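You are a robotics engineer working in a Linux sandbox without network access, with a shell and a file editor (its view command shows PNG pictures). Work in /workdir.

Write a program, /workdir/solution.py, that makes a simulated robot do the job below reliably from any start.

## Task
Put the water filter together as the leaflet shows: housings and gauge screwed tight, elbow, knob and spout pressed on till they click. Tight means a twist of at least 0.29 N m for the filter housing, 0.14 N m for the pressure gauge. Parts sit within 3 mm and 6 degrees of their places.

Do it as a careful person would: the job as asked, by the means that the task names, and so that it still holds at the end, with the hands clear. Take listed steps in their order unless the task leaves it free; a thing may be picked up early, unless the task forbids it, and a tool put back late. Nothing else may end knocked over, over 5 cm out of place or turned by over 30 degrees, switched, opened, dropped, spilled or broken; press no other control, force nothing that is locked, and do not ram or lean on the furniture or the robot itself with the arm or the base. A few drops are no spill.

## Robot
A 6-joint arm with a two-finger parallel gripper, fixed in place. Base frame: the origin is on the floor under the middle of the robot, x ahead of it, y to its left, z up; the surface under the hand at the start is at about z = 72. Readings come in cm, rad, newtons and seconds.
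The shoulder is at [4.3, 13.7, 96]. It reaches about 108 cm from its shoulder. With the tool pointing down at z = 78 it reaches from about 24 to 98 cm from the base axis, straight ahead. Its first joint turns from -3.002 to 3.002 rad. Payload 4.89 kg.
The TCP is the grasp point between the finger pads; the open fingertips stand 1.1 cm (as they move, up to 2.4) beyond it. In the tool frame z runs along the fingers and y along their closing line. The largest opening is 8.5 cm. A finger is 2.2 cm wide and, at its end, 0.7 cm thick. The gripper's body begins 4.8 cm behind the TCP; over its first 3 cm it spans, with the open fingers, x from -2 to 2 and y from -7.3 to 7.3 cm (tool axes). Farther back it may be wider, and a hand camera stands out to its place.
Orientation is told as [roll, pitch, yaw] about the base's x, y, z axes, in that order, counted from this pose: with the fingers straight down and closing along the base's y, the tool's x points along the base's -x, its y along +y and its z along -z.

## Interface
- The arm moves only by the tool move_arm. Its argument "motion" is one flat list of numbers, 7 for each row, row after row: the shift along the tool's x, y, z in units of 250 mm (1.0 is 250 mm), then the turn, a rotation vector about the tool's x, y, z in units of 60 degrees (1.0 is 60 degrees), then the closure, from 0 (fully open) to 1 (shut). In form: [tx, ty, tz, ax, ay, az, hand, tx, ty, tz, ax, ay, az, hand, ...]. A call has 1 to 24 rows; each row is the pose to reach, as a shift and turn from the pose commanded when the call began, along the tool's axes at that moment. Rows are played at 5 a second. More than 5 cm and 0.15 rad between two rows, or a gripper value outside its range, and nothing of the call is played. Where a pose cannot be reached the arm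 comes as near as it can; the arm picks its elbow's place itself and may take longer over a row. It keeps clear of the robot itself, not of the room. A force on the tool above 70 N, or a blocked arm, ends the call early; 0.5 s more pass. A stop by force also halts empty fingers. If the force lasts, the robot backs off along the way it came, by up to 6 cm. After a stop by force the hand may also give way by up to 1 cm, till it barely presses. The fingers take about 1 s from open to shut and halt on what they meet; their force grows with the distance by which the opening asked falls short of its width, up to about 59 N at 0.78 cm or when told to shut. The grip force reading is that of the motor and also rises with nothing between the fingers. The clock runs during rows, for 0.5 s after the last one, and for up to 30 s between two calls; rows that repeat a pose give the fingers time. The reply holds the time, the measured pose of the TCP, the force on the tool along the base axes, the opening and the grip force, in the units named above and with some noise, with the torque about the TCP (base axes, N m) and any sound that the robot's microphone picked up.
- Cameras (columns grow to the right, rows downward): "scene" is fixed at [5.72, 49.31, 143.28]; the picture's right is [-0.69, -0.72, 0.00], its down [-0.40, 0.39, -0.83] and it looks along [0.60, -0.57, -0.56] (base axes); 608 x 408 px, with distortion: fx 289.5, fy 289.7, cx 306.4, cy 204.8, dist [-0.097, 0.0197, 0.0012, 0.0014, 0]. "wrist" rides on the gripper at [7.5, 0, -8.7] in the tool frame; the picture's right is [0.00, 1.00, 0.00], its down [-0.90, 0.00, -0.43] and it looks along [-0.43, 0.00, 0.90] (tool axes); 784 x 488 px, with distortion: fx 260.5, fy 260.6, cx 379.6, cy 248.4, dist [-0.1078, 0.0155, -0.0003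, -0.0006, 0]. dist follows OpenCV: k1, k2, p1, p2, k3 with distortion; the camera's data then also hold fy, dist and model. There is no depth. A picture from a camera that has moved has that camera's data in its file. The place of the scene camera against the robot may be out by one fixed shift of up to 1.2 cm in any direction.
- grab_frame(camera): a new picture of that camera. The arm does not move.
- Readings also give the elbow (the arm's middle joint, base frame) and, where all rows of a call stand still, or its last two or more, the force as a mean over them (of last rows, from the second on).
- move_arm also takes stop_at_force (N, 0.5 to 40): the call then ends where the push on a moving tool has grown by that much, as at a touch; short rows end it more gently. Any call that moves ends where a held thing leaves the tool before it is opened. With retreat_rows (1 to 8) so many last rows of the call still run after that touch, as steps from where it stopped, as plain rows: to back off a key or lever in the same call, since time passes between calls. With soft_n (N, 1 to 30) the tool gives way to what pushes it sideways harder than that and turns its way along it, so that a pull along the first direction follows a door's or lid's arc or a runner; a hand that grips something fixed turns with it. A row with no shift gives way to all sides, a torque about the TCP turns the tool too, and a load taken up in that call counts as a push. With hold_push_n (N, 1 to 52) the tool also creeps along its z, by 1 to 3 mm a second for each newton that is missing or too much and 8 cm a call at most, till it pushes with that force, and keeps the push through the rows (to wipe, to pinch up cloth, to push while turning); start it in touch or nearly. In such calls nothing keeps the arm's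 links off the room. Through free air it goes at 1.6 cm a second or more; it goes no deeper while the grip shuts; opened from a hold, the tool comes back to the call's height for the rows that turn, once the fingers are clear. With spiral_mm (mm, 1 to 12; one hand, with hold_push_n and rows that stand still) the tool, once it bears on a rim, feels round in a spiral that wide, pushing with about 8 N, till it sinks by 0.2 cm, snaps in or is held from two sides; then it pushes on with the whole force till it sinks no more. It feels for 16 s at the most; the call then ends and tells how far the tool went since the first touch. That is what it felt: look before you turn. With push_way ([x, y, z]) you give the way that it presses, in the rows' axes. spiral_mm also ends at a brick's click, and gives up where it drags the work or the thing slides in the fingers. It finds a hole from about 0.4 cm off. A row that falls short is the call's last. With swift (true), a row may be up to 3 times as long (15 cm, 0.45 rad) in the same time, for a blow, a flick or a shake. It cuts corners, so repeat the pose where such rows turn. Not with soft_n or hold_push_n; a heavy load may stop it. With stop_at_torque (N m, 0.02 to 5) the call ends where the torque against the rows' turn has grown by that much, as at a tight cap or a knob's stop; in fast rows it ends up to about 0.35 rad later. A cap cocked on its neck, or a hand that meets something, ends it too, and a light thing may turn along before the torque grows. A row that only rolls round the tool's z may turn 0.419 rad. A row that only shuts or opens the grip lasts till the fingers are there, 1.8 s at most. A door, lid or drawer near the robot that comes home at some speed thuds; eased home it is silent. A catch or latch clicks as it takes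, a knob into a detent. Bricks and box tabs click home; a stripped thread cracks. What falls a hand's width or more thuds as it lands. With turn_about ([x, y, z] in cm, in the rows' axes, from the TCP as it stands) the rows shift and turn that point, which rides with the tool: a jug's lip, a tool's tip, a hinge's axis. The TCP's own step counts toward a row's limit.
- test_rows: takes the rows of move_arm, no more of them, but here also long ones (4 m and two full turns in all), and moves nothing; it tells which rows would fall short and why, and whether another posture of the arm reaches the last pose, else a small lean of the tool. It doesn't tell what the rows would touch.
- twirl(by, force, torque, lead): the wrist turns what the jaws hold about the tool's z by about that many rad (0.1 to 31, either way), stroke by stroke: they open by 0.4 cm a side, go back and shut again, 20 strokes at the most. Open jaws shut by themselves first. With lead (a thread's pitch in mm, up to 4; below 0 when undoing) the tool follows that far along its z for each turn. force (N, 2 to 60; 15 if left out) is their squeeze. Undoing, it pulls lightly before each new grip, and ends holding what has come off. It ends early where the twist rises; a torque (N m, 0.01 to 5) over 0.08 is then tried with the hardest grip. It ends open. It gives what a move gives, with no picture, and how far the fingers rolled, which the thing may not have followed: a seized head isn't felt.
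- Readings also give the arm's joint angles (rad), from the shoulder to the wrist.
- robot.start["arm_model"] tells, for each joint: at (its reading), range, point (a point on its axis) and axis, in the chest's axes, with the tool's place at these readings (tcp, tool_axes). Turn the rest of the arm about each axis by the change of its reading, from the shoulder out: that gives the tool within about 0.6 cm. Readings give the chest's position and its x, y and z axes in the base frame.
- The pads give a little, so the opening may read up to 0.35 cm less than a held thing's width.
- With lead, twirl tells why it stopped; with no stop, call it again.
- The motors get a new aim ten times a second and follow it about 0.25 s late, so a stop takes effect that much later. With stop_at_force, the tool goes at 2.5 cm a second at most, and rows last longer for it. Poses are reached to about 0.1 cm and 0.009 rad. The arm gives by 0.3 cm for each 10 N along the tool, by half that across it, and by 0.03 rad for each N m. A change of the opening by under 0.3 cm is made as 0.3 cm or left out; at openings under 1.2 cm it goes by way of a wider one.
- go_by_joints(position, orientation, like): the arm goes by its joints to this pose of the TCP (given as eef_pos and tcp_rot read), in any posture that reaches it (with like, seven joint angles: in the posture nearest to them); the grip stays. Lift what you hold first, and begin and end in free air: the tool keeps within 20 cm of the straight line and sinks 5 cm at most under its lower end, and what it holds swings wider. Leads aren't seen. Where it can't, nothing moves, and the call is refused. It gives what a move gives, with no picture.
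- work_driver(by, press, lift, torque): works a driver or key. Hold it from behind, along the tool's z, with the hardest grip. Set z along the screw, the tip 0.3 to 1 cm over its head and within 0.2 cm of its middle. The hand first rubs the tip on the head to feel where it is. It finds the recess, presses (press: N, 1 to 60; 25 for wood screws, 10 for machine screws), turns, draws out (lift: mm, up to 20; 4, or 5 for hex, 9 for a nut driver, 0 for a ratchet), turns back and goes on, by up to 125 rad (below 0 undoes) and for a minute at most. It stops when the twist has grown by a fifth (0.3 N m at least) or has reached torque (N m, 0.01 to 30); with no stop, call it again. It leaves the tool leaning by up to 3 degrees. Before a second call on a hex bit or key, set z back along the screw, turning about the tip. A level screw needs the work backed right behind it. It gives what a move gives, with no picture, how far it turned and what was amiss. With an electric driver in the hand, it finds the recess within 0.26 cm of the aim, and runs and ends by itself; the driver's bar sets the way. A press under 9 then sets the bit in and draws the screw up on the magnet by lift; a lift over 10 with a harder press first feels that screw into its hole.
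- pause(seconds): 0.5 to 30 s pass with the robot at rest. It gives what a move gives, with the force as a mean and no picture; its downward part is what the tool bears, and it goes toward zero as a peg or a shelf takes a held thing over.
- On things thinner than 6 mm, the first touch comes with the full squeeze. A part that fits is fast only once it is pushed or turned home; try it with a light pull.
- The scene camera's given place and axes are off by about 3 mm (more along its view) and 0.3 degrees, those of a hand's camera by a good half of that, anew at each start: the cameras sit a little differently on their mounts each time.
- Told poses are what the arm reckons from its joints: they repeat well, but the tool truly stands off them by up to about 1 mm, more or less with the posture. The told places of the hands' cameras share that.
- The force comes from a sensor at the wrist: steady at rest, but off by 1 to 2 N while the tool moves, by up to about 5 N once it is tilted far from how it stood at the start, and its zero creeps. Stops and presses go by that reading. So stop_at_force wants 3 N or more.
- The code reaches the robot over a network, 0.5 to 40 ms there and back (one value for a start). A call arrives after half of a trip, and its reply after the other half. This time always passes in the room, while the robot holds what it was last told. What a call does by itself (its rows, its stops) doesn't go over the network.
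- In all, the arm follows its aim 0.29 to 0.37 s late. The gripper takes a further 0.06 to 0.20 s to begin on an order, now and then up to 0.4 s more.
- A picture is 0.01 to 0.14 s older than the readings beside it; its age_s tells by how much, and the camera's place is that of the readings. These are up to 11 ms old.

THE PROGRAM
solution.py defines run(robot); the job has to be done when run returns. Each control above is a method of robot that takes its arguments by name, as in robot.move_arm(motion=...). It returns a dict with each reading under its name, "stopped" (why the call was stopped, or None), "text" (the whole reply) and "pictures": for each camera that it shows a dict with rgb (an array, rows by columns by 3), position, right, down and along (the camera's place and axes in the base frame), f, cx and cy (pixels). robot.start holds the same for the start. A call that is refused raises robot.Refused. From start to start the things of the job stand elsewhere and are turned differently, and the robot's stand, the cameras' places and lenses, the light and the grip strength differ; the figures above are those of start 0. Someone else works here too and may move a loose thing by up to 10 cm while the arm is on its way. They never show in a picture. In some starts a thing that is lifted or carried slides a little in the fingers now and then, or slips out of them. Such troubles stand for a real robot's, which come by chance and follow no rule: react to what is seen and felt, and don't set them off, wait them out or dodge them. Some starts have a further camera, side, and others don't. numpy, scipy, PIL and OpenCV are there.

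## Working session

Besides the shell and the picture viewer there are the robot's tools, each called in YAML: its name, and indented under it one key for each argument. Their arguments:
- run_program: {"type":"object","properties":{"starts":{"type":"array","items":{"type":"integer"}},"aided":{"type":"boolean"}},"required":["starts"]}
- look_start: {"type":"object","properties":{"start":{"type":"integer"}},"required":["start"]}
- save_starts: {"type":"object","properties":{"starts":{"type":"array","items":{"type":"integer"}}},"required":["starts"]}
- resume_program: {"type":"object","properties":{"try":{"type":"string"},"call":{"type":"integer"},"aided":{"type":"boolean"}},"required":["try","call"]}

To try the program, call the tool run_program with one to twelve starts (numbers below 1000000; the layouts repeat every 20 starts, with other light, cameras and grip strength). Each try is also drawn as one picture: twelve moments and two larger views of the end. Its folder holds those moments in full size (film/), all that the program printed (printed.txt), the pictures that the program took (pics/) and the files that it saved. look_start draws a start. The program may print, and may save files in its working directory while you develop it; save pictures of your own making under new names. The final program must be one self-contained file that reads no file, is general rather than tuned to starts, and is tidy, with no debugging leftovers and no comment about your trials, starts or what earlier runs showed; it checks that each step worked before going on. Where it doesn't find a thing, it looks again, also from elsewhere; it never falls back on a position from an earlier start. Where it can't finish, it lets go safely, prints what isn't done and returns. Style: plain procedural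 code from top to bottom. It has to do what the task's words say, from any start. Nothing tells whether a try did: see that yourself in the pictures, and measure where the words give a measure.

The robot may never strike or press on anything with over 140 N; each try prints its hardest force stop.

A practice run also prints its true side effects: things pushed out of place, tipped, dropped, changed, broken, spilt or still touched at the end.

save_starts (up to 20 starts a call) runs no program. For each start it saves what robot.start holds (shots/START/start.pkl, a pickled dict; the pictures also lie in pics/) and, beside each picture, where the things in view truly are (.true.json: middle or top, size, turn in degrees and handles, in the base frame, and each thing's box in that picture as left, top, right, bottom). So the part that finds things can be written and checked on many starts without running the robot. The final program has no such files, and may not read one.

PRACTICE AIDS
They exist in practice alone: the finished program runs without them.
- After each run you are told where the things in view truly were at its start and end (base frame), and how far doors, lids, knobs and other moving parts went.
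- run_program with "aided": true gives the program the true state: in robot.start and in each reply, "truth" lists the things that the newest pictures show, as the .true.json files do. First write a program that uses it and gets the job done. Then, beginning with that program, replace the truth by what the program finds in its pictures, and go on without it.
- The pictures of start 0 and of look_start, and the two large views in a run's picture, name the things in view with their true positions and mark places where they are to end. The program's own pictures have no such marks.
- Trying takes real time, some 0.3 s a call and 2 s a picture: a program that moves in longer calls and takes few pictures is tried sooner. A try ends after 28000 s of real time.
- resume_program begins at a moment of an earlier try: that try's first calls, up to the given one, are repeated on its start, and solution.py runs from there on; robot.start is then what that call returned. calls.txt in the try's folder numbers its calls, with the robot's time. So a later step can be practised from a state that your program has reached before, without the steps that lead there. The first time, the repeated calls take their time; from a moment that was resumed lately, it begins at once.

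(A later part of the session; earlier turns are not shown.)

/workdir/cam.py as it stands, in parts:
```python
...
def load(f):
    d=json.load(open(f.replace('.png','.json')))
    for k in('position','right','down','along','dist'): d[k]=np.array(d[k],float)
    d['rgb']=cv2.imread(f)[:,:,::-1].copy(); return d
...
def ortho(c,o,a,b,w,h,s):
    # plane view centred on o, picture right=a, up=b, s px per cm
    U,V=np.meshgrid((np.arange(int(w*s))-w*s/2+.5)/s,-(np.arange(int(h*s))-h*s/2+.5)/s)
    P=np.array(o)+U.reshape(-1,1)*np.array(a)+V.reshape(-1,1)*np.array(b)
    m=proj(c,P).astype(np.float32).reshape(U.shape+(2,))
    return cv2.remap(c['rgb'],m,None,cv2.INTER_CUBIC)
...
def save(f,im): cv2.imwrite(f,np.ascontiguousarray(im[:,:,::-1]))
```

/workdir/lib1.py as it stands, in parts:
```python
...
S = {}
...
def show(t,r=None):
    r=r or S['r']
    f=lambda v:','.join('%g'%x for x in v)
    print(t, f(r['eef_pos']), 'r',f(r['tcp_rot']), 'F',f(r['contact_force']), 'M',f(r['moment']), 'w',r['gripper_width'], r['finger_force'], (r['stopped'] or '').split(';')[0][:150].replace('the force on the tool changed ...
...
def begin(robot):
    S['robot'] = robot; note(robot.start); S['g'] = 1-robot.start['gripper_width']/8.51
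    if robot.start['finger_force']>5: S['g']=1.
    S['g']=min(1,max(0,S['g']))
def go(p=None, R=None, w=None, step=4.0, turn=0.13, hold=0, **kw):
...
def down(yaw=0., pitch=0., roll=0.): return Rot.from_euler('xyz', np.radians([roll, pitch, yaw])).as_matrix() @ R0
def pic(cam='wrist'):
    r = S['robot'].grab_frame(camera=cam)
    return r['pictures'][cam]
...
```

```bash
cd /workdir; cat all_truth.txt | tail -n +150 | grep -v "seal\|draining" | cut -c1-100; ls start0/pics; ls shots/2 shots/2/pics; python3 -c "
import pickle
s=pickle.load(open('shots/2/start.pkl','rb'))
print(s.keys()); print(s['arm_model']); print(s['text'][:1500])"
```

```text
  filter housing      [64.7, 38.4, 79.0] [5.6, 5.6, 12.9] -92.0 0 72.6 
  filter housing      [71.9, 46.1, 79.0] [5.6, 5.6, 12.9] -121.0 0 72.6 
  inlet elbow         [61.1, -17.0, 73.5] [3.3, 2.0, 3.2] 105.0 90 72.4 
  pressure gauge      [51.6, 0.6, 73.7] [4.0, 4.0, 3.4] 143.0 0 72.0 
  sediment cartridge  [84.9, -17.6, 77.2] [3.9, 3.9, 10.5] 92.0 0 72.0 
  softener cartridge  [71.9, -19.6, 77.8] [3.9, 3.9, 10.5] 25.0 0 72.6 
  swan spout          [66.8, -36.3, 72.8] [2.2, 7.1, 13.8] -9.0 93 71.3 
  valve knob          [74.2, -29.1, 73.7] [3.0, 3.0, 2.2] -141.0 0 72.6 
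== 10 [51.7, 5.44, 106.88] [0.0, 0.0, 0.0] [-0.01, 0.0, 96.0] []
  carbon cartridge    [64.2, -47.7, 77.2] [3.9, 3.9, 10.5] 166.0 0 72.0 
  filter base         [76.8, -0.7, 75.4] [28.0, 14.0, 6.8] -91.0 0 72.0 
  filter housing      [70.8, 27.2, 79.0] [5.6, 5.6, 12.9] -94.0 0 72.6 
  filter housing      [74.3, 19.4, 79.0] [5.6, 5.6, 12.9] -94.0 0 72.6 
  filter housing      [78.3, 35.0, 79.0] [5.6, 5.6, 12.9] -35.0 0 72.6 
  inlet elbow         [59.6, 3.6, 72.9] [3.3, 2.0, 3.2] 65.0 90 71.8 
  pressure gauge      [58.5, -9.5, 73.7] [4.0, 4.0, 3.4] -61.0 0 72.0 
  sediment cartridge  [87.8, -41.8, 77.2] [3.9, 3.9, 10.5] -36.0 0 72.0 
  softener cartridge  [75.6, -34.8, 77.8] [3.9, 3.9, 10.5] 165.0 0 72.6 
  swan spout          [66.3, -29.9, 73.4] [2.2, 7.1, 13.8] -57.0 93 71.9 
  valve knob          [65.4, -8.2, 73.1] [3.0, 3.0, 2.2] 33.0 0 72.0 
== 11 [44.62, -32.86, 102.55] [0.0, 0.0, 0.0] [-0.01, 0.0, 96.0] []
  carbon cartridge    [67.3, -27.6, 77.8] [3.9, 3.9, 10.5] -135.0 0 72.6 
  filter base         [77.2, 8.4, 75.4] [28.0, 14.0, 6.8] -90.0 0 72.0 
  filter housing      [51.4, 22.8, 74.8] [5.6, 5.6, 12.9] 97.0 90 71.1 
  filter housing      [60.8, 17.7, 74.8] [5.6, 5.6, 12.9] 100.0 90 71.0 
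  filter housing      [72.2, 37.4, 79.0] [5.6, 5.6, 12.9] -90.0 0 72.6 
  inlet elbow         [75.5, -39.6, 72.9] [3.3, 2.0, 3.2] 92.0 90 71.8 
  pressure gauge      [64.2, 0.7, 73.7] [4.0, 4.0, 3.4] -176.0 0 72.0 
  sediment cartridge  [74.1, -19.3, 77.8] [3.9, 3.9, 10.5] -105.0 0 72.6 
  softener cartridge  [82.8, -39.0, 77.2] [3.9, 3.9, 10.5] -20.0 0 72.0 
  swan spout          [85.9, -26.0, 72.8] [2.2, 7.1, 13.8] 115.0 93 71.3 
  valve knob          [49.7, 2.8, 73.1] [3.0, 3.0, 2.2] -132.0 0 72.0 
== 12 [51.94, 21.02, 97.73] [-0.002, -0.002, -0.002] [-0.0, -0.0, 96.0] []
  carbon cartridge    [79.9, -44.9, 77.8] [3.9, 3.9, 10.5] -80.0 0 72.6 
  filter base         [75.7, -7.1, 75.4] [28.0, 14.0, 6.8] -95.0 0 72.0 
  filter housing      [71.8, 23.5, 79.0] [5.6, 5.6, 12.9] -92.0 0 72.6 
  filter housing      [75.5, 15.8, 79.0] [5.6, 5.6, 12.9] -92.0 0 72.6 
  filter housing      [76.1, 30.8, 79.0] [5.6, 5.6, 12.9] -92.0 0 72.6 
  inlet elbow         [81.1, -29.8, 73.5] [3.3, 2.0, 3.2] -20.0 90 72.4 
  pressure gauge      [71.1, -40.3, 74.3] [4.0, 4.0, 3.4] -174.0 0 72.6 
  sediment cartridge  [77.6, -38.2, 77.8] [3.9, 3.9, 10.5] -108.0 0 72.6 
  softener cartridge  [76.2, -28.4, 77.8] [3.9, 3.9, 10.5] -90.0 0 72.6 
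  swan spout          [72.2, -52.6, 72.8] [2.2, 7.1, 13.8] 6.0 93 71.3 
  valve knob          [89.4, -33.0, 73.1] [3.0, 3.0, 2.2] -63.0 0 72.0 
== 13 [56.48, 5.36, 102.63] [0.0, 0.002, 0.002] [0.01, 0.02, 96.02] []
  carbon cartridge    [76.9, -31.2, 77.8] [3.9, 3.9, 10.5] 169.0 0 72.6 
  filter base         [77.2, 3.4, 75.4] [28.0, 14.0, 6.8] -90.0 0 72.0 
  filter housing      [60.4, 13.4, 74.8] [5.6, 5.6, 12.9] -38.0 90 71.6 
  filter housing      [72.2, 32.4, 79.0] [5.6, 5.6, 12.9] -90.0 0 72.6 
  filter housing      [80.4, 35.2, 75.4] [5.6, 5.6, 12.9] 104.0 90 72.6 
  inlet elbow         [70.6, -19.1, 73.5] [3.3, 2.0, 3.2] -137.0 90 72.4 
  pressure gauge      [53.4, -3.7, 73.7] [4.0, 4.0, 3.4] -77.0 0 72.0 
  sediment cartridge  [65.1, -0.3, 77.2] [3.9, 3.9, 10.5] 103.0 0 72.0 
  softener cartridge  [57.6, 3.8, 77.2] [3.9, 3.9, 10.5] 138.0 0 72.0 
  swan spout          [62.3, -14.6, 73.9] [2.2, 7.1, 13.8] 89.0 89 72.6 
  valve knob          [69.3, -40.3, 73.1] [3.0, 3.0, 2.2] -85.0 0 72.0 
== 14 [39.71, -23.79, 106.35] [0.0, 0.0, 0.0] [-0.01, -0.02, 95.99] []
  carbon cartridge    [97.1, -28.9, 77.2] [3.9, 3.9, 10.5] -161.0 0 72.0 
  filter base         [82.2, 3.4, 75.4] [28.0, 14.0, 6.8] -90.0 0 72.0 
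  filter housing      [67.4, 3.2, 74.8] [5.6, 5.6, 12.9] 157.0 90 72.0 
  filter housing      [70.2, 16.7, 78.4] [5.6, 5.6, 12.9] 98.0 0 72.0 
  filter housing      [76.0, 33.4, 79.0] [5.6, 5.6, 12.9] -92.0 0 72.6 
  inlet elbow         [58.7, 0.9, 72.9] [3.3, 2.0, 3.2] -98.0 90 71.8 
  pressure gauge      [57.5, 9.5, 73.7] [4.0, 4.0, 3.4] -24.0 0 72.0 
  sediment cartridge  [78.2, -23.9, 77.8] [3.9, 3.9, 10.5] -176.0 0 72.6 
  softener cartridge  [94.5, -18.0, 77.2] [3.9, 3.9, 10.5] 10.0 0 72.0 
  swan spout          [81.5, -29.9, 73.4] [2.2, 7.1, 13.8] -42.0 93 71.9 
  valve knob          [68.9, -8.9, 73.1] [3.0, 3.0, 2.2] -51.0 0 72.0 
== 15 [47.87, -3.32, 97.64] [0.0, -0.002, 0.002] [-0.01, -0.0, 96.01] []
  carbon cartridge    [76.5, -33.4, 77.8] [3.9, 3.9, 10.5] -74.0 0 72.6 
  filter base         [76.5, 3.2, 75.4] [28.0, 14.0, 6.8] -90.0 0 72.0 
  filter housing      [70.0, 32.7, 79.0] [5.6, 5.6, 12.9] -87.0 0 72.6 
  filter housing      [74.4, 25.4, 79.0] [5.6, 5.6, 12.9] -87.0 0 72.6 
  filter housing      [95.3, 36.4, 74.8] [5.6, 5.6, 12.9] -32.0 90 72.0 
  inlet elbow         [63.6, 10.2, 72.9] [3.3, 2.0, 3.2] 172.0 90 71.8 
  pressure gauge      [63.4, -7.9, 73.7] [4.0, 4.0, 3.4] -133.0 0 72.0 
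  sediment cartridge  [55.9, -4.3, 77.2] [3.9, 3.9, 10.5] -165.0 0 72.0 
  softener cartridge  [79.2, -18.8, 77.8] [3.9, 3.9, 10.5] 117.0 0 72.6 
  swan spout          [68.6, -42.5, 72.8] [2.2, 7.1, 13.8] 156.0 93 71.3 
  valve knob          [67.5, -19.1, 73.7] [3.0, 3.0, 2.2] 32.0 0 72.6 
== 16 [45.44, -22.63, 107.06] [0.0, 0.002, 0.003] [-0.01, -0.01, 96.01] []
  carbon cartridge    [90.6, -25.8, 77.8] [3.9, 3.9, 10.5] -157.0 0 72.6 
  filter base         [87.2, 3.4, 75.4] [28.0, 14.0, 6.8] -90.0 0 72.0 
  filter housing      [67.7, 9.0, 74.8] [5.6, 5.6, 12.9] -112.0 90 72.0 
  filter housing      [78.4, 31.6, 79.0] [5.6, 5.6, 12.9] -95.0 0 72.6 
  filter housing      [83.3, 38.7, 75.4] [5.6, 5.6, 12.9] -28.0 90 72.6 
  inlet elbow         [60.3, -1.4, 72.9] [3.3, 2.0, 3.2] 75.0 90 71.8 
  pressure gauge      [88.8, -15.3, 74.3] [4.0, 4.0, 3.4] 75.0 0 72.6 
  sediment cartridge  [72.2, -5.4, 77.2] [3.9, 3.9, 10.5] -172.0 0 72.0 
  softener cartridge  [84.0, -22.6, 77.8] [3.9, 3.9, 10.5] 25.0 0 72.6 
  swan spout          [78.9, -41.2, 72.8] [2.2, 7.1, 13.8] -176.0 93 71.3 
  valve knob          [84.6, -34.9, 73.7] [3.0, 3.0, 2.2] -19.0 0 72.6 
== 17 [60.2, 15.45, 107.09] [0.0, 0.002, -0.002] [0.01, -0.02, 96.01] []
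  carbon cartridge    [88.5, -15.5, 77.2] [3.9, 3.9, 10.5] 150.0 0 72.0 
  filter base         [77.2, 8.4, 75.4] [28.0, 14.0, 6.8] -90.0 0 72.0 
  filter housing      [56.4, 16.3, 74.8] [5.6, 5.6, 12.9] 71.0 90 72.0 
  filter housing      [56.4, 45.4, 79.0] [5.6, 5.6, 12.9] 101.0 0 72.6 
  filter housing      [71.9, 37.7, 79.0] [5.6, 5.6, 12.9] -89.0 0 72.6 
  inlet elbow         [89.7, -32.4, 72.9] [3.3, 2.0, 3.2] 31.0 90 71.8 
  leaflet             [94.9, 13.4, 85.3] [42.0, 19.3, 26.5] -89.0 0 72.0 
  pressure gauge      [54.8, 6.3, 73.7] [4.0, 4.0, 3.4] -102.0 0 72.0 
  sediment cartridge  [62.6, 3.4, 77.2] [3.9, 3.9, 10.5] 17.0 0 72.0 
  softener cartridge  [74.5, -32.1, 77.8] [3.9, 3.9, 10.5] -100.0 0 72.6 
  swan spout          [68.9, -31.1, 73.9] [2.2, 7.1, 13.8] -94.0 89 72.6 
  valve knob          [67.1, -39.3, 73.1] [3.0, 3.0, 2.2] -75.0 0 72.0 
== 18 [60.78, -11.98, 98.92] [-0.002, 0.0, 0.0] [-0.0, 0.0, 96.0] []
  carbon cartridge    [71.2, -42.8, 77.8] [3.9, 3.9, 10.5] -90.0 0 72.6 
  filter base         [72.2, -6.6, 75.4] [28.0, 14.0, 6.8] -90.0 0 72.0 
  filter housing      [47.1, -9.8, 74.8] [5.6, 5.6, 12.9] 33.0 90 72.0 
  filter housing      [67.2, 22.4, 79.0] [5.6, 5.6, 12.9] -90.0 0 72.6 
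  filter housing      [71.2, 29.9, 79.0] [5.6, 5.6, 12.9] -90.0 0 72.6 
  inlet elbow         [65.5, -44.8, 73.5] [3.3, 2.0, 3.2] 80.0 90 72.4 
  leaflet             [90.0, -3.7, 85.3] [42.0, 19.3, 26.5] -89.0 0 72.0 
  pressure gauge      [63.3, -28.0, 74.3] [4.0, 4.0, 3.4] -18.0 0 72.6 
  sediment cartridge  [59.3, -53.0, 77.2] [3.9, 3.9, 10.5] 143.0 0 72.0 
  softener cartridge  [57.2, -17.0, 77.2] [3.9, 3.9, 10.5] -168.0 0 72.0 
  swan spout          [77.0, -49.4, 72.8] [2.2, 7.1, 13.8] 6.0 93 71.3 
  valve knob          [76.9, -31.6, 73.7] [3.0, 3.0, 2.2] 118.0 0 72.6 
== 19 [48.99, 27.94, 101.66] [0.0, -0.002, 0.0] [0.02, -0.01, 95.99] []
  carbon cartridge    [79.4, -27.0, 77.8] [3.9, 3.9, 10.5] 14.0 0 72.6 
  filter base         [75.6, 9.0, 75.4] [28.0, 14.0, 6.8] -85.0 0 72.0 
  filter housing      [70.8, 38.1, 79.0] [5.6, 5.6, 12.9] -87.0 0 72.6 
  filter housing      [74.3, 45.9, 79.0] [5.6, 5.6, 12.9] -87.0 0 72.6 
  filter housing      [88.9, 39.9, 74.8] [5.6, 5.6, 12.9] -10.0 90 71.3 
  inlet elbow         [56.6, 2.0, 72.9] [3.3, 2.0, 3.2] -103.0 90 71.8 
  pressure gauge      [50.5, 13.3, 73.7] [4.0, 4.0, 3.4] 126.0 0 72.0 
  sediment cartridge  [59.4, 7.9, 77.2] [3.9, 3.9, 10.5] -76.0 0 72.0 
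  softener cartridge  [85.6, -37.9, 77.2] [3.9, 3.9, 10.5] 135.0 0 72.0 
  swan spout          [70.6, -15.4, 73.4] [2.2, 7.1, 13.8] -5.0 93 71.9 
  valve knob          [81.4, -14.5, 73.7] [3.0, 3.0, 2.2] -26.0 0 72.6 
000_scene.json
000_scene.png
000_wrist.json
000_wrist.png
shots/2:
pics
start.pkl

shots/2/pics:
000_scene.json
000_scene.png
000_scene.true.json
000_wrist.json
000_wrist.png
000_wrist.true.json
dict_keys(['stopped', 'text', 'time', 'eef_pos', 'tcp_rot', 'contact_force', 'moment', 'gripper_width', 'finger_force', 'joint angles', 'elbow', 'chest position', 'chest axes', 'pictures', 'arm_model'])
{'at': [-0.37333, 0.04695, 0.0, 1.85598, 1.90346, 1.57062, -0.3735], 'range': [[-2.96706, 2.96706], [-1.65806, 1.95477], [0.0, 0.0], [0.03491, 2.86234], [-1.15192, 4.76475], [-2.96706, 2.96706], [-3.05433, 3.05433]], 'point': [[6.0, 0.0, 0.0], [11.03, 12.85, 0.0], [11.03, 12.85, 0.0], [8.11, -0.08, 42.45], [42.62, -13.59, 29.67], [47.25, -1.77, 29.67], [56.57, -5.42, 19.67]], 'axis': [[0.0, 0.0, 1.0], [0.3648, 0.9311, 0.0], [0.0, 0.0, 0.0], [0.3648, 0.9311, 0.0], [-0.3648, -0.9311, 0.0], [-0.9311, 0.3648, -0.0004], [0.0005, 0.0, -1.0]], 'slides': [False, False, False, False, False, False, False], 'tcp': [56.57, -5.42, 5.47], 'tool_axes': [[-1.0, -0.0002, -0.0005], [-0.0002, 1.0, 0.0], [0.0005, 0.0, -1.0]]}
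time: 0.0
eef_pos: [56.55, -5.42, 101.5]
tcp_rot: [0.0, 0.0, 0.0]
contact_force: [0.0, 0.0, 0.0]
moment: [0.0, 0.0, 0.0]
gripper_width: 8.51
finger_force: 0.1
joint angles: [-0.374, 0.047, 0.0, 1.855, 1.904, 1.571, -0.374]
elbow: [8.1, -0.09, 138.52]
chest position: [-0.0, -0.0, 96.0]
chest axes: [[1.0, 0.0, 0.0], [0.0, 1.0, 0.0], [0.0, 0.0, 1.0]]
```

View /workdir/start0/pics/000_scene.png

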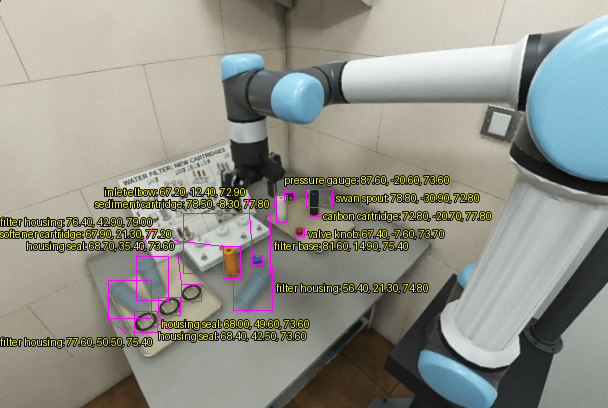

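View /workdir/start0/pics/000_wrist.png

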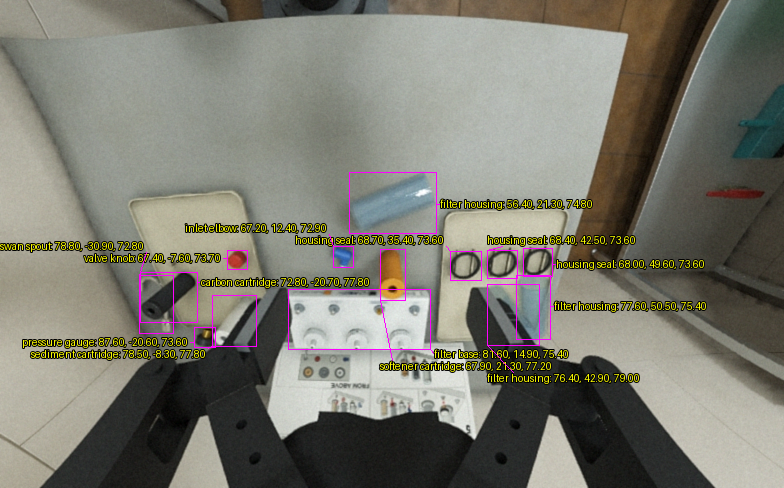

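```bash
cd /workdir; cat > solution.py <<'E'
import sys; sys.path.insert(0,'/workdir')
from lib1 import *
def run(robot):
    begin(robot)
    p=S['p'].copy(); p[2]=106
    go(p,down(0),w=0)
    for x,y in [(52,-18),(52,10),(52,38),(78,33),(80,8),(80,-18)]:
        r=go([x,y,106],down(0),hold=1)
        if 'out of reach' in r['text']: show('far')
        pic()
    pic('scene')
E
```

```text
(no output)
```

run_program:
  starts: [0,1,3,4]

```text
start 0: the program ran to its end; ended at 15 s after 14 calls; force stops 0; side effects: none; picture: runs/014_start0/film.png
truly, at the start (base frame, cm): filter base middle [81.6, 14.9, 75.4], turned -91.0 degrees; housing seal middle [68.0, 49.6, 73.6], turned -87.0 degrees; sediment cartridge middle [78.5, -8.3, 77.8], turned -18.0 degrees; housing seal middle [68.4, 42.5, 73.6], turned -87.0 degrees; carbon cartridge middle [72.8, -20.7, 77.8], turned -150.0 degrees; housing seal middle [68.7, 35.4, 73.6], turned -87.0 degrees; softener cartridge middle [67.9, 21.3, 77.2], turned 59.0 degrees; filter housing middle [56.4, 21.3, 74.8], turned -161.0 degrees; filter housing middle [76.4, 42.9, 79.0], turned -87.0 degrees; filter housing middle [77.6, 50.5, 75.4], turned -108.0 degrees; inlet elbow middle [67.2, 12.4, 72.9], turned 160.0 degrees; pressure gauge middle [87.6, -20.6, 73.6], turned 65.0 degrees; valve knob middle [67.4, -7.6, 73.7], turned -1.0 degrees; swan spout middle [78.8, -30.9, 72.8], turned 174.0 degrees
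truly, at the end (base frame, cm): filter base middle [81.6, 14.9, 75.4], turned -91.0 degrees; housing seal middle [68.0, 49.6, 73.6], turned -87.0 degrees; sediment cartridge middle [78.5, -8.3, 77.8], turned -18.0 degrees; housing seal middle [68.4, 42.5, 73.6], turned -87.0 degrees; carbon cartridge middle [72.8, -20.7, 77.8], turned -150.0 degrees; housing seal middle [68.7, 35.4, 73.6], turned -87.0 degrees; softener cartridge middle [67.9, 21.3, 77.2], turned 59.0 degrees; filter housing middle [56.4, 21.3, 74.8], turned -161.0 degrees; filter housing middle [76.4, 42.9, 79.0], turned -87.0 degrees; filter housing middle [77.6, 50.5, 75.4], turned -108.0 degrees; inlet elbow middle [67.2, 12.4, 72.9], turned 160.0 degrees; pressure gauge middle [87.6, -20.6, 73.6], turned 65.0 degrees; valve knob middle [67.4, -7.6, 73.7], turned -1.0 degrees; swan spout middle [78.8, -30.9, 72.8], turned 174.0 degrees; draining tray middle [69.8, -15.2, 72.9], turned -88.0 degrees

start 1: the program ran to its end; ended at 17 s after 14 calls; force stops 0; side effects: none; picture: runs/014_start1/film.png
truly, at the start (base frame, cm): filter base middle [86.3, 11.8, 75.4], turned -88.0 degrees; housing seal middle [74.2, 49.5, 73.6], turned -90.0 degrees; sediment cartridge middle [85.1, -21.9, 77.8], turned 136.0 degrees; housing seal middle [74.2, 42.4, 73.6], turned -90.0 degrees; carbon cartridge middle [87.4, -32.5, 77.2], turned 150.0 degrees; housing seal middle [74.2, 35.3, 73.6], turned -90.0 degrees; softener cartridge middle [70.5, 13.2, 77.2], turned -7.0 degrees; filter housing middle [89.8, 42.8, 75.4], turned 84.0 degrees; filter housing middle [82.2, 42.4, 79.0], turned -90.0 degrees; filter housing middle [56.1, 22.2, 74.8], turned 90.0 degrees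; inlet elbow middle [74.3, 19.9, 72.9], turned -14.0 degrees; pressure gauge middle [80.9, -8.4, 74.3], turned 38.0 degrees; valve knob middle [76.1, -20.7, 73.7], turned -112.0 degrees; swan spout middle [94.9, -18.7, 73.4], turned -132.0 degrees
truly, at the end (base frame, cm): filter base middle [86.3, 11.8, 75.4], turned -88.0 degrees; housing seal middle [74.2, 49.5, 73.6], turned -90.0 degrees; sediment cartridge middle [85.1, -21.9, 77.8], turned 136.0 degrees; housing seal middle [74.2, 42.4, 73.6], turned -90.0 degrees; carbon cartridge middle [87.4, -32.5, 77.2], turned 150.0 degrees; housing seal middle [74.2, 35.3, 73.6], turned -90.0 degrees; softener cartridge middle [70.5, 13.2, 77.2], turned -7.0 degrees; filter housing middle [89.8, 42.8, 75.4], turned 84.0 degrees; filter housing middle [82.2, 42.4, 79.0], turned -90.0 degrees; filter housing middle [56.1, 22.2, 74.8], turned 90.0 degrees; inlet elbow middle [74.3, 19.9, 72.9], turned -14.0 degrees; pressure gauge middle [80.9, -8.4, 74.3], turned 38.0 degrees; valve knob middle [76.1, -20.7, 73.7], turned -112.0 degrees; swan spout middle [94.9, -18.7, 73.4], turned -132.0 degrees; draining tray middle [78.7, -15.6, 72.9], turned -90.0 degrees

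start 3: the program ran to its end; ended at 14 s after 14 calls; force stops 0; side effects: none; picture: runs/014_start3/film.png
truly, at the start (base frame, cm): filter base middle [72.2, -1.6, 75.4], turned -90.0 degrees; housing seal middle [57.6, 34.4, 73.6], turned -86.0 degrees; sediment cartridge middle [68.5, -30.5, 77.8], turned 91.0 degrees; housing seal middle [58.0, 27.3, 73.6], turned -86.0 degrees; carbon cartridge middle [72.9, -45.3, 77.2], turned -85.0 degrees; housing seal middle [58.5, 20.1, 73.6], turned -86.0 degrees; softener cartridge middle [59.2, -3.2, 77.2], turned 165.0 degrees; filter housing middle [68.4, 33.1, 75.4], turned -95.0 degrees; filter housing middle [66.0, 27.8, 79.0], turned -86.0 degrees; filter housing middle [70.5, 20.6, 79.0], turned -86.0 degrees; pressure gauge middle [43.4, 4.2, 73.7], turned -73.0 degrees; valve knob middle [68.8, -22.1, 73.7], turned -9.0 degrees; swan spout middle [63.5, -46.0, 73.6], turned 60.0 degrees; leaflet middle [89.8, 6.3, 85.3], turned -90.0 degrees; draining tray middle [62.5, 27.6, 72.7], turned -86.0 degrees
truly, at the end (base frame, cm): filter base middle [72.2, -1.6, 75.4], turned -90.0 degrees; housing seal middle [57.6, 34.4, 73.6], turned -86.0 degrees; sediment cartridge middle [68.5, -30.5, 77.8], turned 91.0 degrees; housing seal middle [58.0, 27.3, 73.6], turned -86.0 degrees; carbon cartridge middle [72.9, -45.3, 77.2], turned -85.0 degrees; housing seal middle [58.5, 20.1, 73.6], turned -86.0 degrees; softener cartridge middle [59.2, -3.2, 77.2], turned 165.0 degrees; filter housing middle [68.4, 33.1, 75.4], turned -95.0 degrees; filter housing middle [66.0, 27.8, 79.0], turned -86.0 degrees; filter housing middle [70.5, 20.6, 79.0], turned -86.0 degrees; inlet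 elbow middle [93.9, -23.1, 72.9], turned -122.0 degrees; pressure gauge middle [43.4, 4.2, 73.7], turned -73.0 degrees; valve knob middle [68.8, -22.1, 73.7], turned -9.0 degrees; swan spout middle [63.5, -46.0, 73.6], turned 60.0 degrees; leaflet middle [89.8, 6.3, 85.3], turned -90.0 degrees; draining tray middle [63.7, -30.6, 72.9], turned -90.0 degrees

start 4: the program ran to its end; ended at 14 s after 14 calls; force stops 0; side effects: none; picture: runs/014_start4/film.png
truly, at the start (base frame, cm): filter base middle [86.0, -6.5, 75.4], turned -95.0 degrees; housing seal middle [72.9, 30.0, 73.6], turned -90.0 degrees; sediment cartridge middle [95.7, -42.2, 77.2], turned 158.0 degrees; housing seal middle [72.9, 22.8, 73.6], turned -90.0 degrees; carbon cartridge middle [82.2, -44.3, 77.8], turned 165.0 degrees; housing seal middle [73.0, 15.7, 73.6], turned -90.0 degrees; softener cartridge middle [83.7, -33.9, 77.8], turned 18.0 degrees; filter housing middle [84.9, 30.4, 79.0], turned -90.0 degrees; filter housing middle [80.9, 22.9, 79.0], turned -90.0 degrees; filter housing middle [65.7, -6.3, 74.8], turned 141.0 degrees; inlet elbow middle [98.3, -31.3, 72.9], turned -15.0 degrees; pressure gauge middle [71.7, -52.8, 73.7], turned 25.0 degrees; valve knob middle [78.0, -25.9, 73.7], turned 145.0 degrees; swan spout middle [84.2, -50.2, 72.8], turned -3.0 degrees; draining tray middle [78.7, -35.6, 72.9], turned -90.0 degrees
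truly, at the end (base frame, cm): filter base middle [86.0, -6.5, 75.4], turned -95.0 degrees; housing seal middle [72.9, 30.0, 73.6], turned -90.0 degrees; sediment cartridge middle [95.7, -42.2, 77.2], turned 158.0 degrees; housing seal middle [72.9, 22.8, 73.6], turned -90.0 degrees; carbon cartridge middle [82.2, -44.3, 77.8], turned 165.0 degrees; housing seal middle [73.0, 15.7, 73.6], turned -90.0 degrees; softener cartridge middle [83.7, -33.9, 77.8], turned 18.0 degrees; filter housing middle [84.9, 30.4, 79.0], turned -90.0 degrees; filter housing middle [80.9, 22.9, 79.0], turned -90.0 degrees; filter housing middle [65.7, -6.3, 74.8], turned 141.0 degrees; inlet elbow middle [98.3, -31.3, 72.9], turned -15.0 degrees; pressure gauge middle [71.7, -52.8, 73.7], turned 25.0 degrees; valve knob middle [78.0, -25.9, 73.7], turned 145.0 degrees; swan spout middle [84.2, -50.2, 72.8], turned -3.0 degrees; draining tray middle [78.7, -35.6, 72.9], turned -90.0 degrees; leaflet middle [104.2, -2.6, 85.3], turned -90.0 degrees
```

```bash
cd /workdir; ls runs/014_start4/pics; python3 - <<'E'
import cv2,glob,numpy as np
fs=sorted(glob.glob('runs/014_start4/pics/*wrist.png'))[-6:]
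ims=[cv2.imread(f) for f in fs]
cv2.imwrite('v/a.png',np.vstack([np.hstack(ims[i:i+2]) for i in (0,2,4)]))
E
```

```text
000_scene.json
000_scene.png
000_wrist.json
000_wrist.png
003_wrist.json
003_wrist.png
006_wrist.json
006_wrist.png
008_wrist.json
008_wrist.png
010_wrist.json
010_wrist.png
013_wrist.json
013_wrist.png
015_wrist.json
015_wrist.png
016_scene.json
016_scene.png
```

View /workdir/v/a.png

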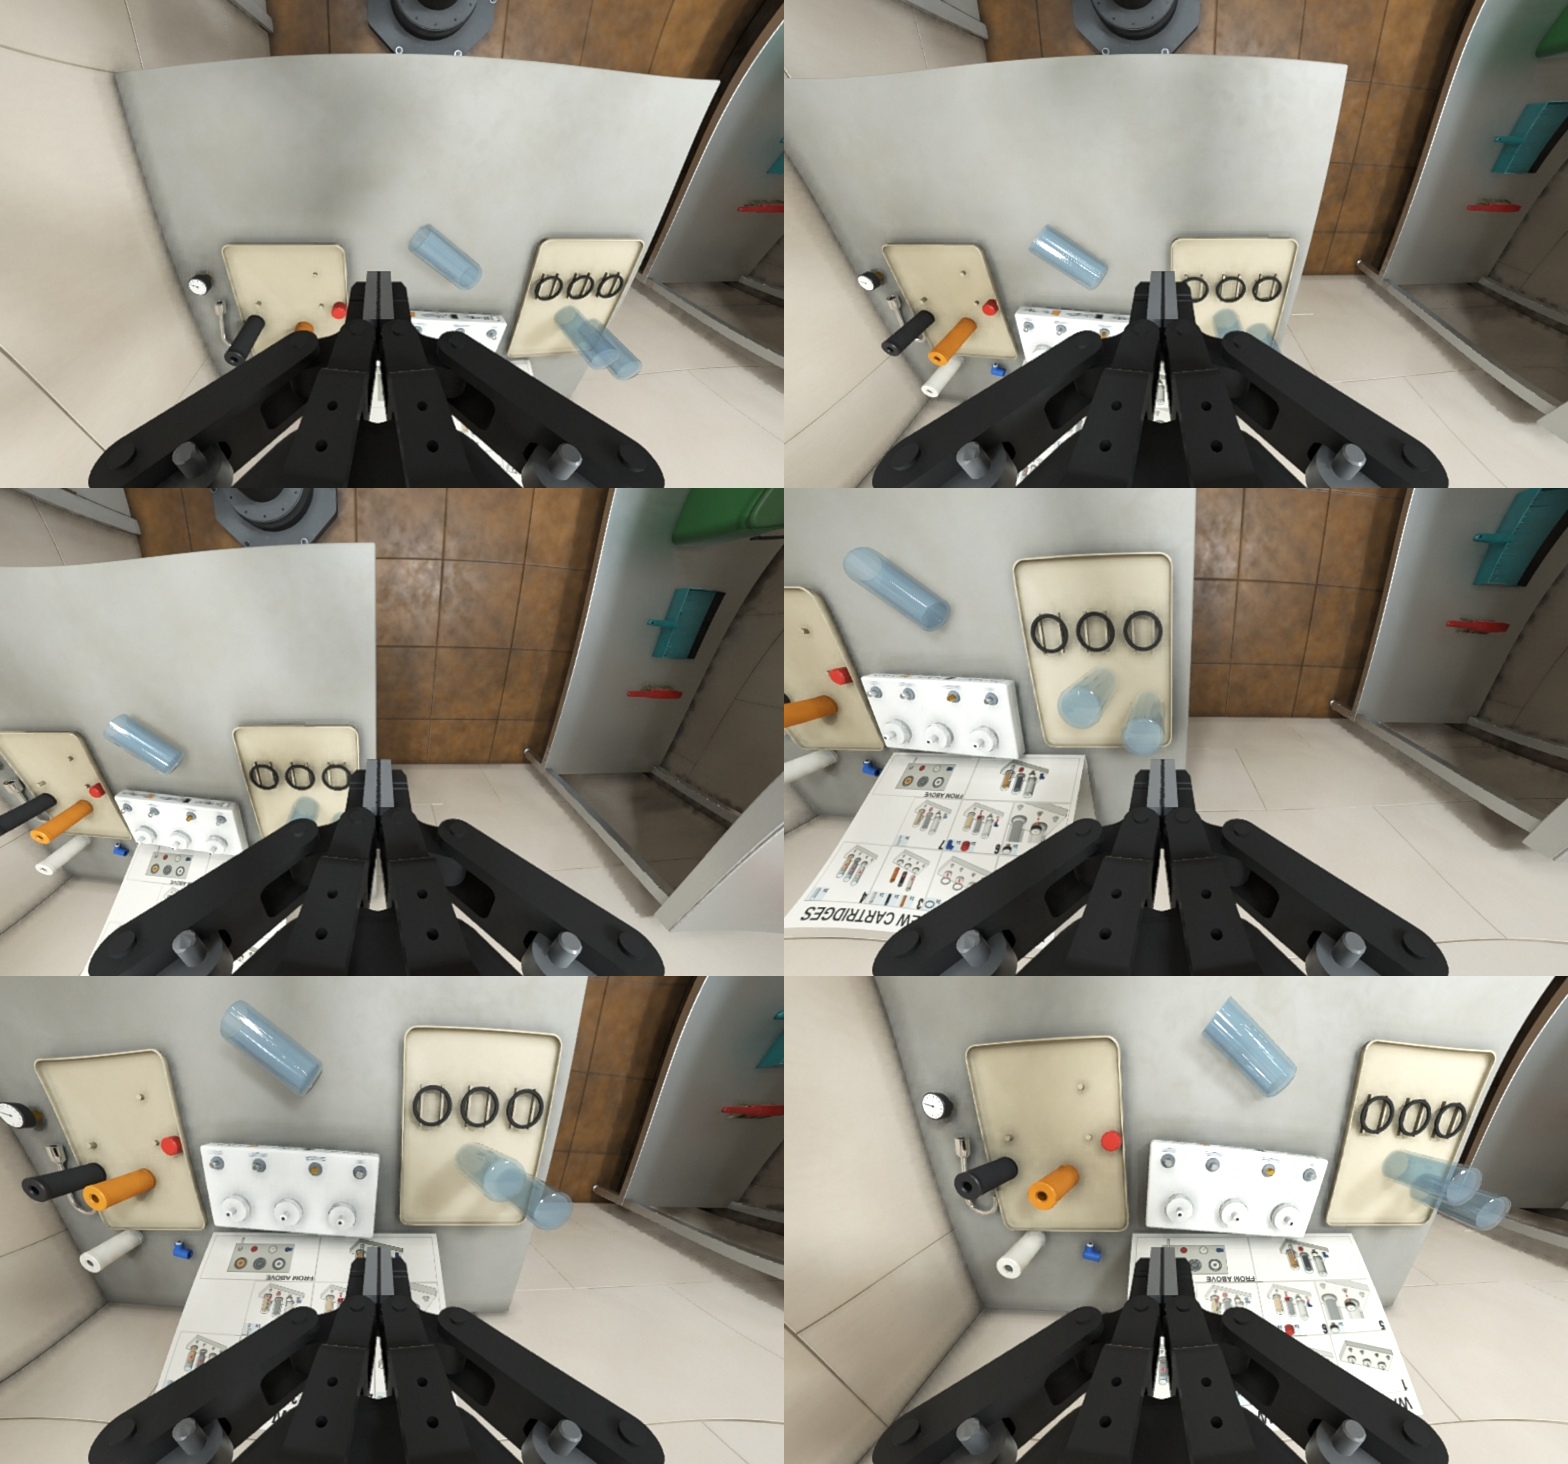

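```bash
cd /workdir; sed -i 's/(52,-18),(52,10),(52,38)/(61,-18),(61,10),(61,36)/' solution.py; python3 - <<'E'
from cam import *
import glob
ims=[]
for s in (0,1,3,4):
    fs=sorted(glob.glob(f'runs/014_start{s}/pics/*wrist.png'))[-6:]
    row=[]
    for f in (fs[0],fs[5]):
        c=load(f); im=ortho(c,[70,0,72],[0,-1,0],[1,0,0],150,100,5)
        for y in range(-70,71,10): cv2.line(im,(int(375-y*5),0),(int(375-y*5),8 if y else 20),(255,0,0),1)
        for x in range(20,121,10): cv2.line(im,(0,int(250-(x-70)*5)),(8 if x!=70 else 20,int(250-(x-70)*5)),(255,0,0),1)
        row.append(im)
    ims.append(np.hstack(row))
save('v/a.png',np.vstack(ims))
E
```

```text
(no output)
```

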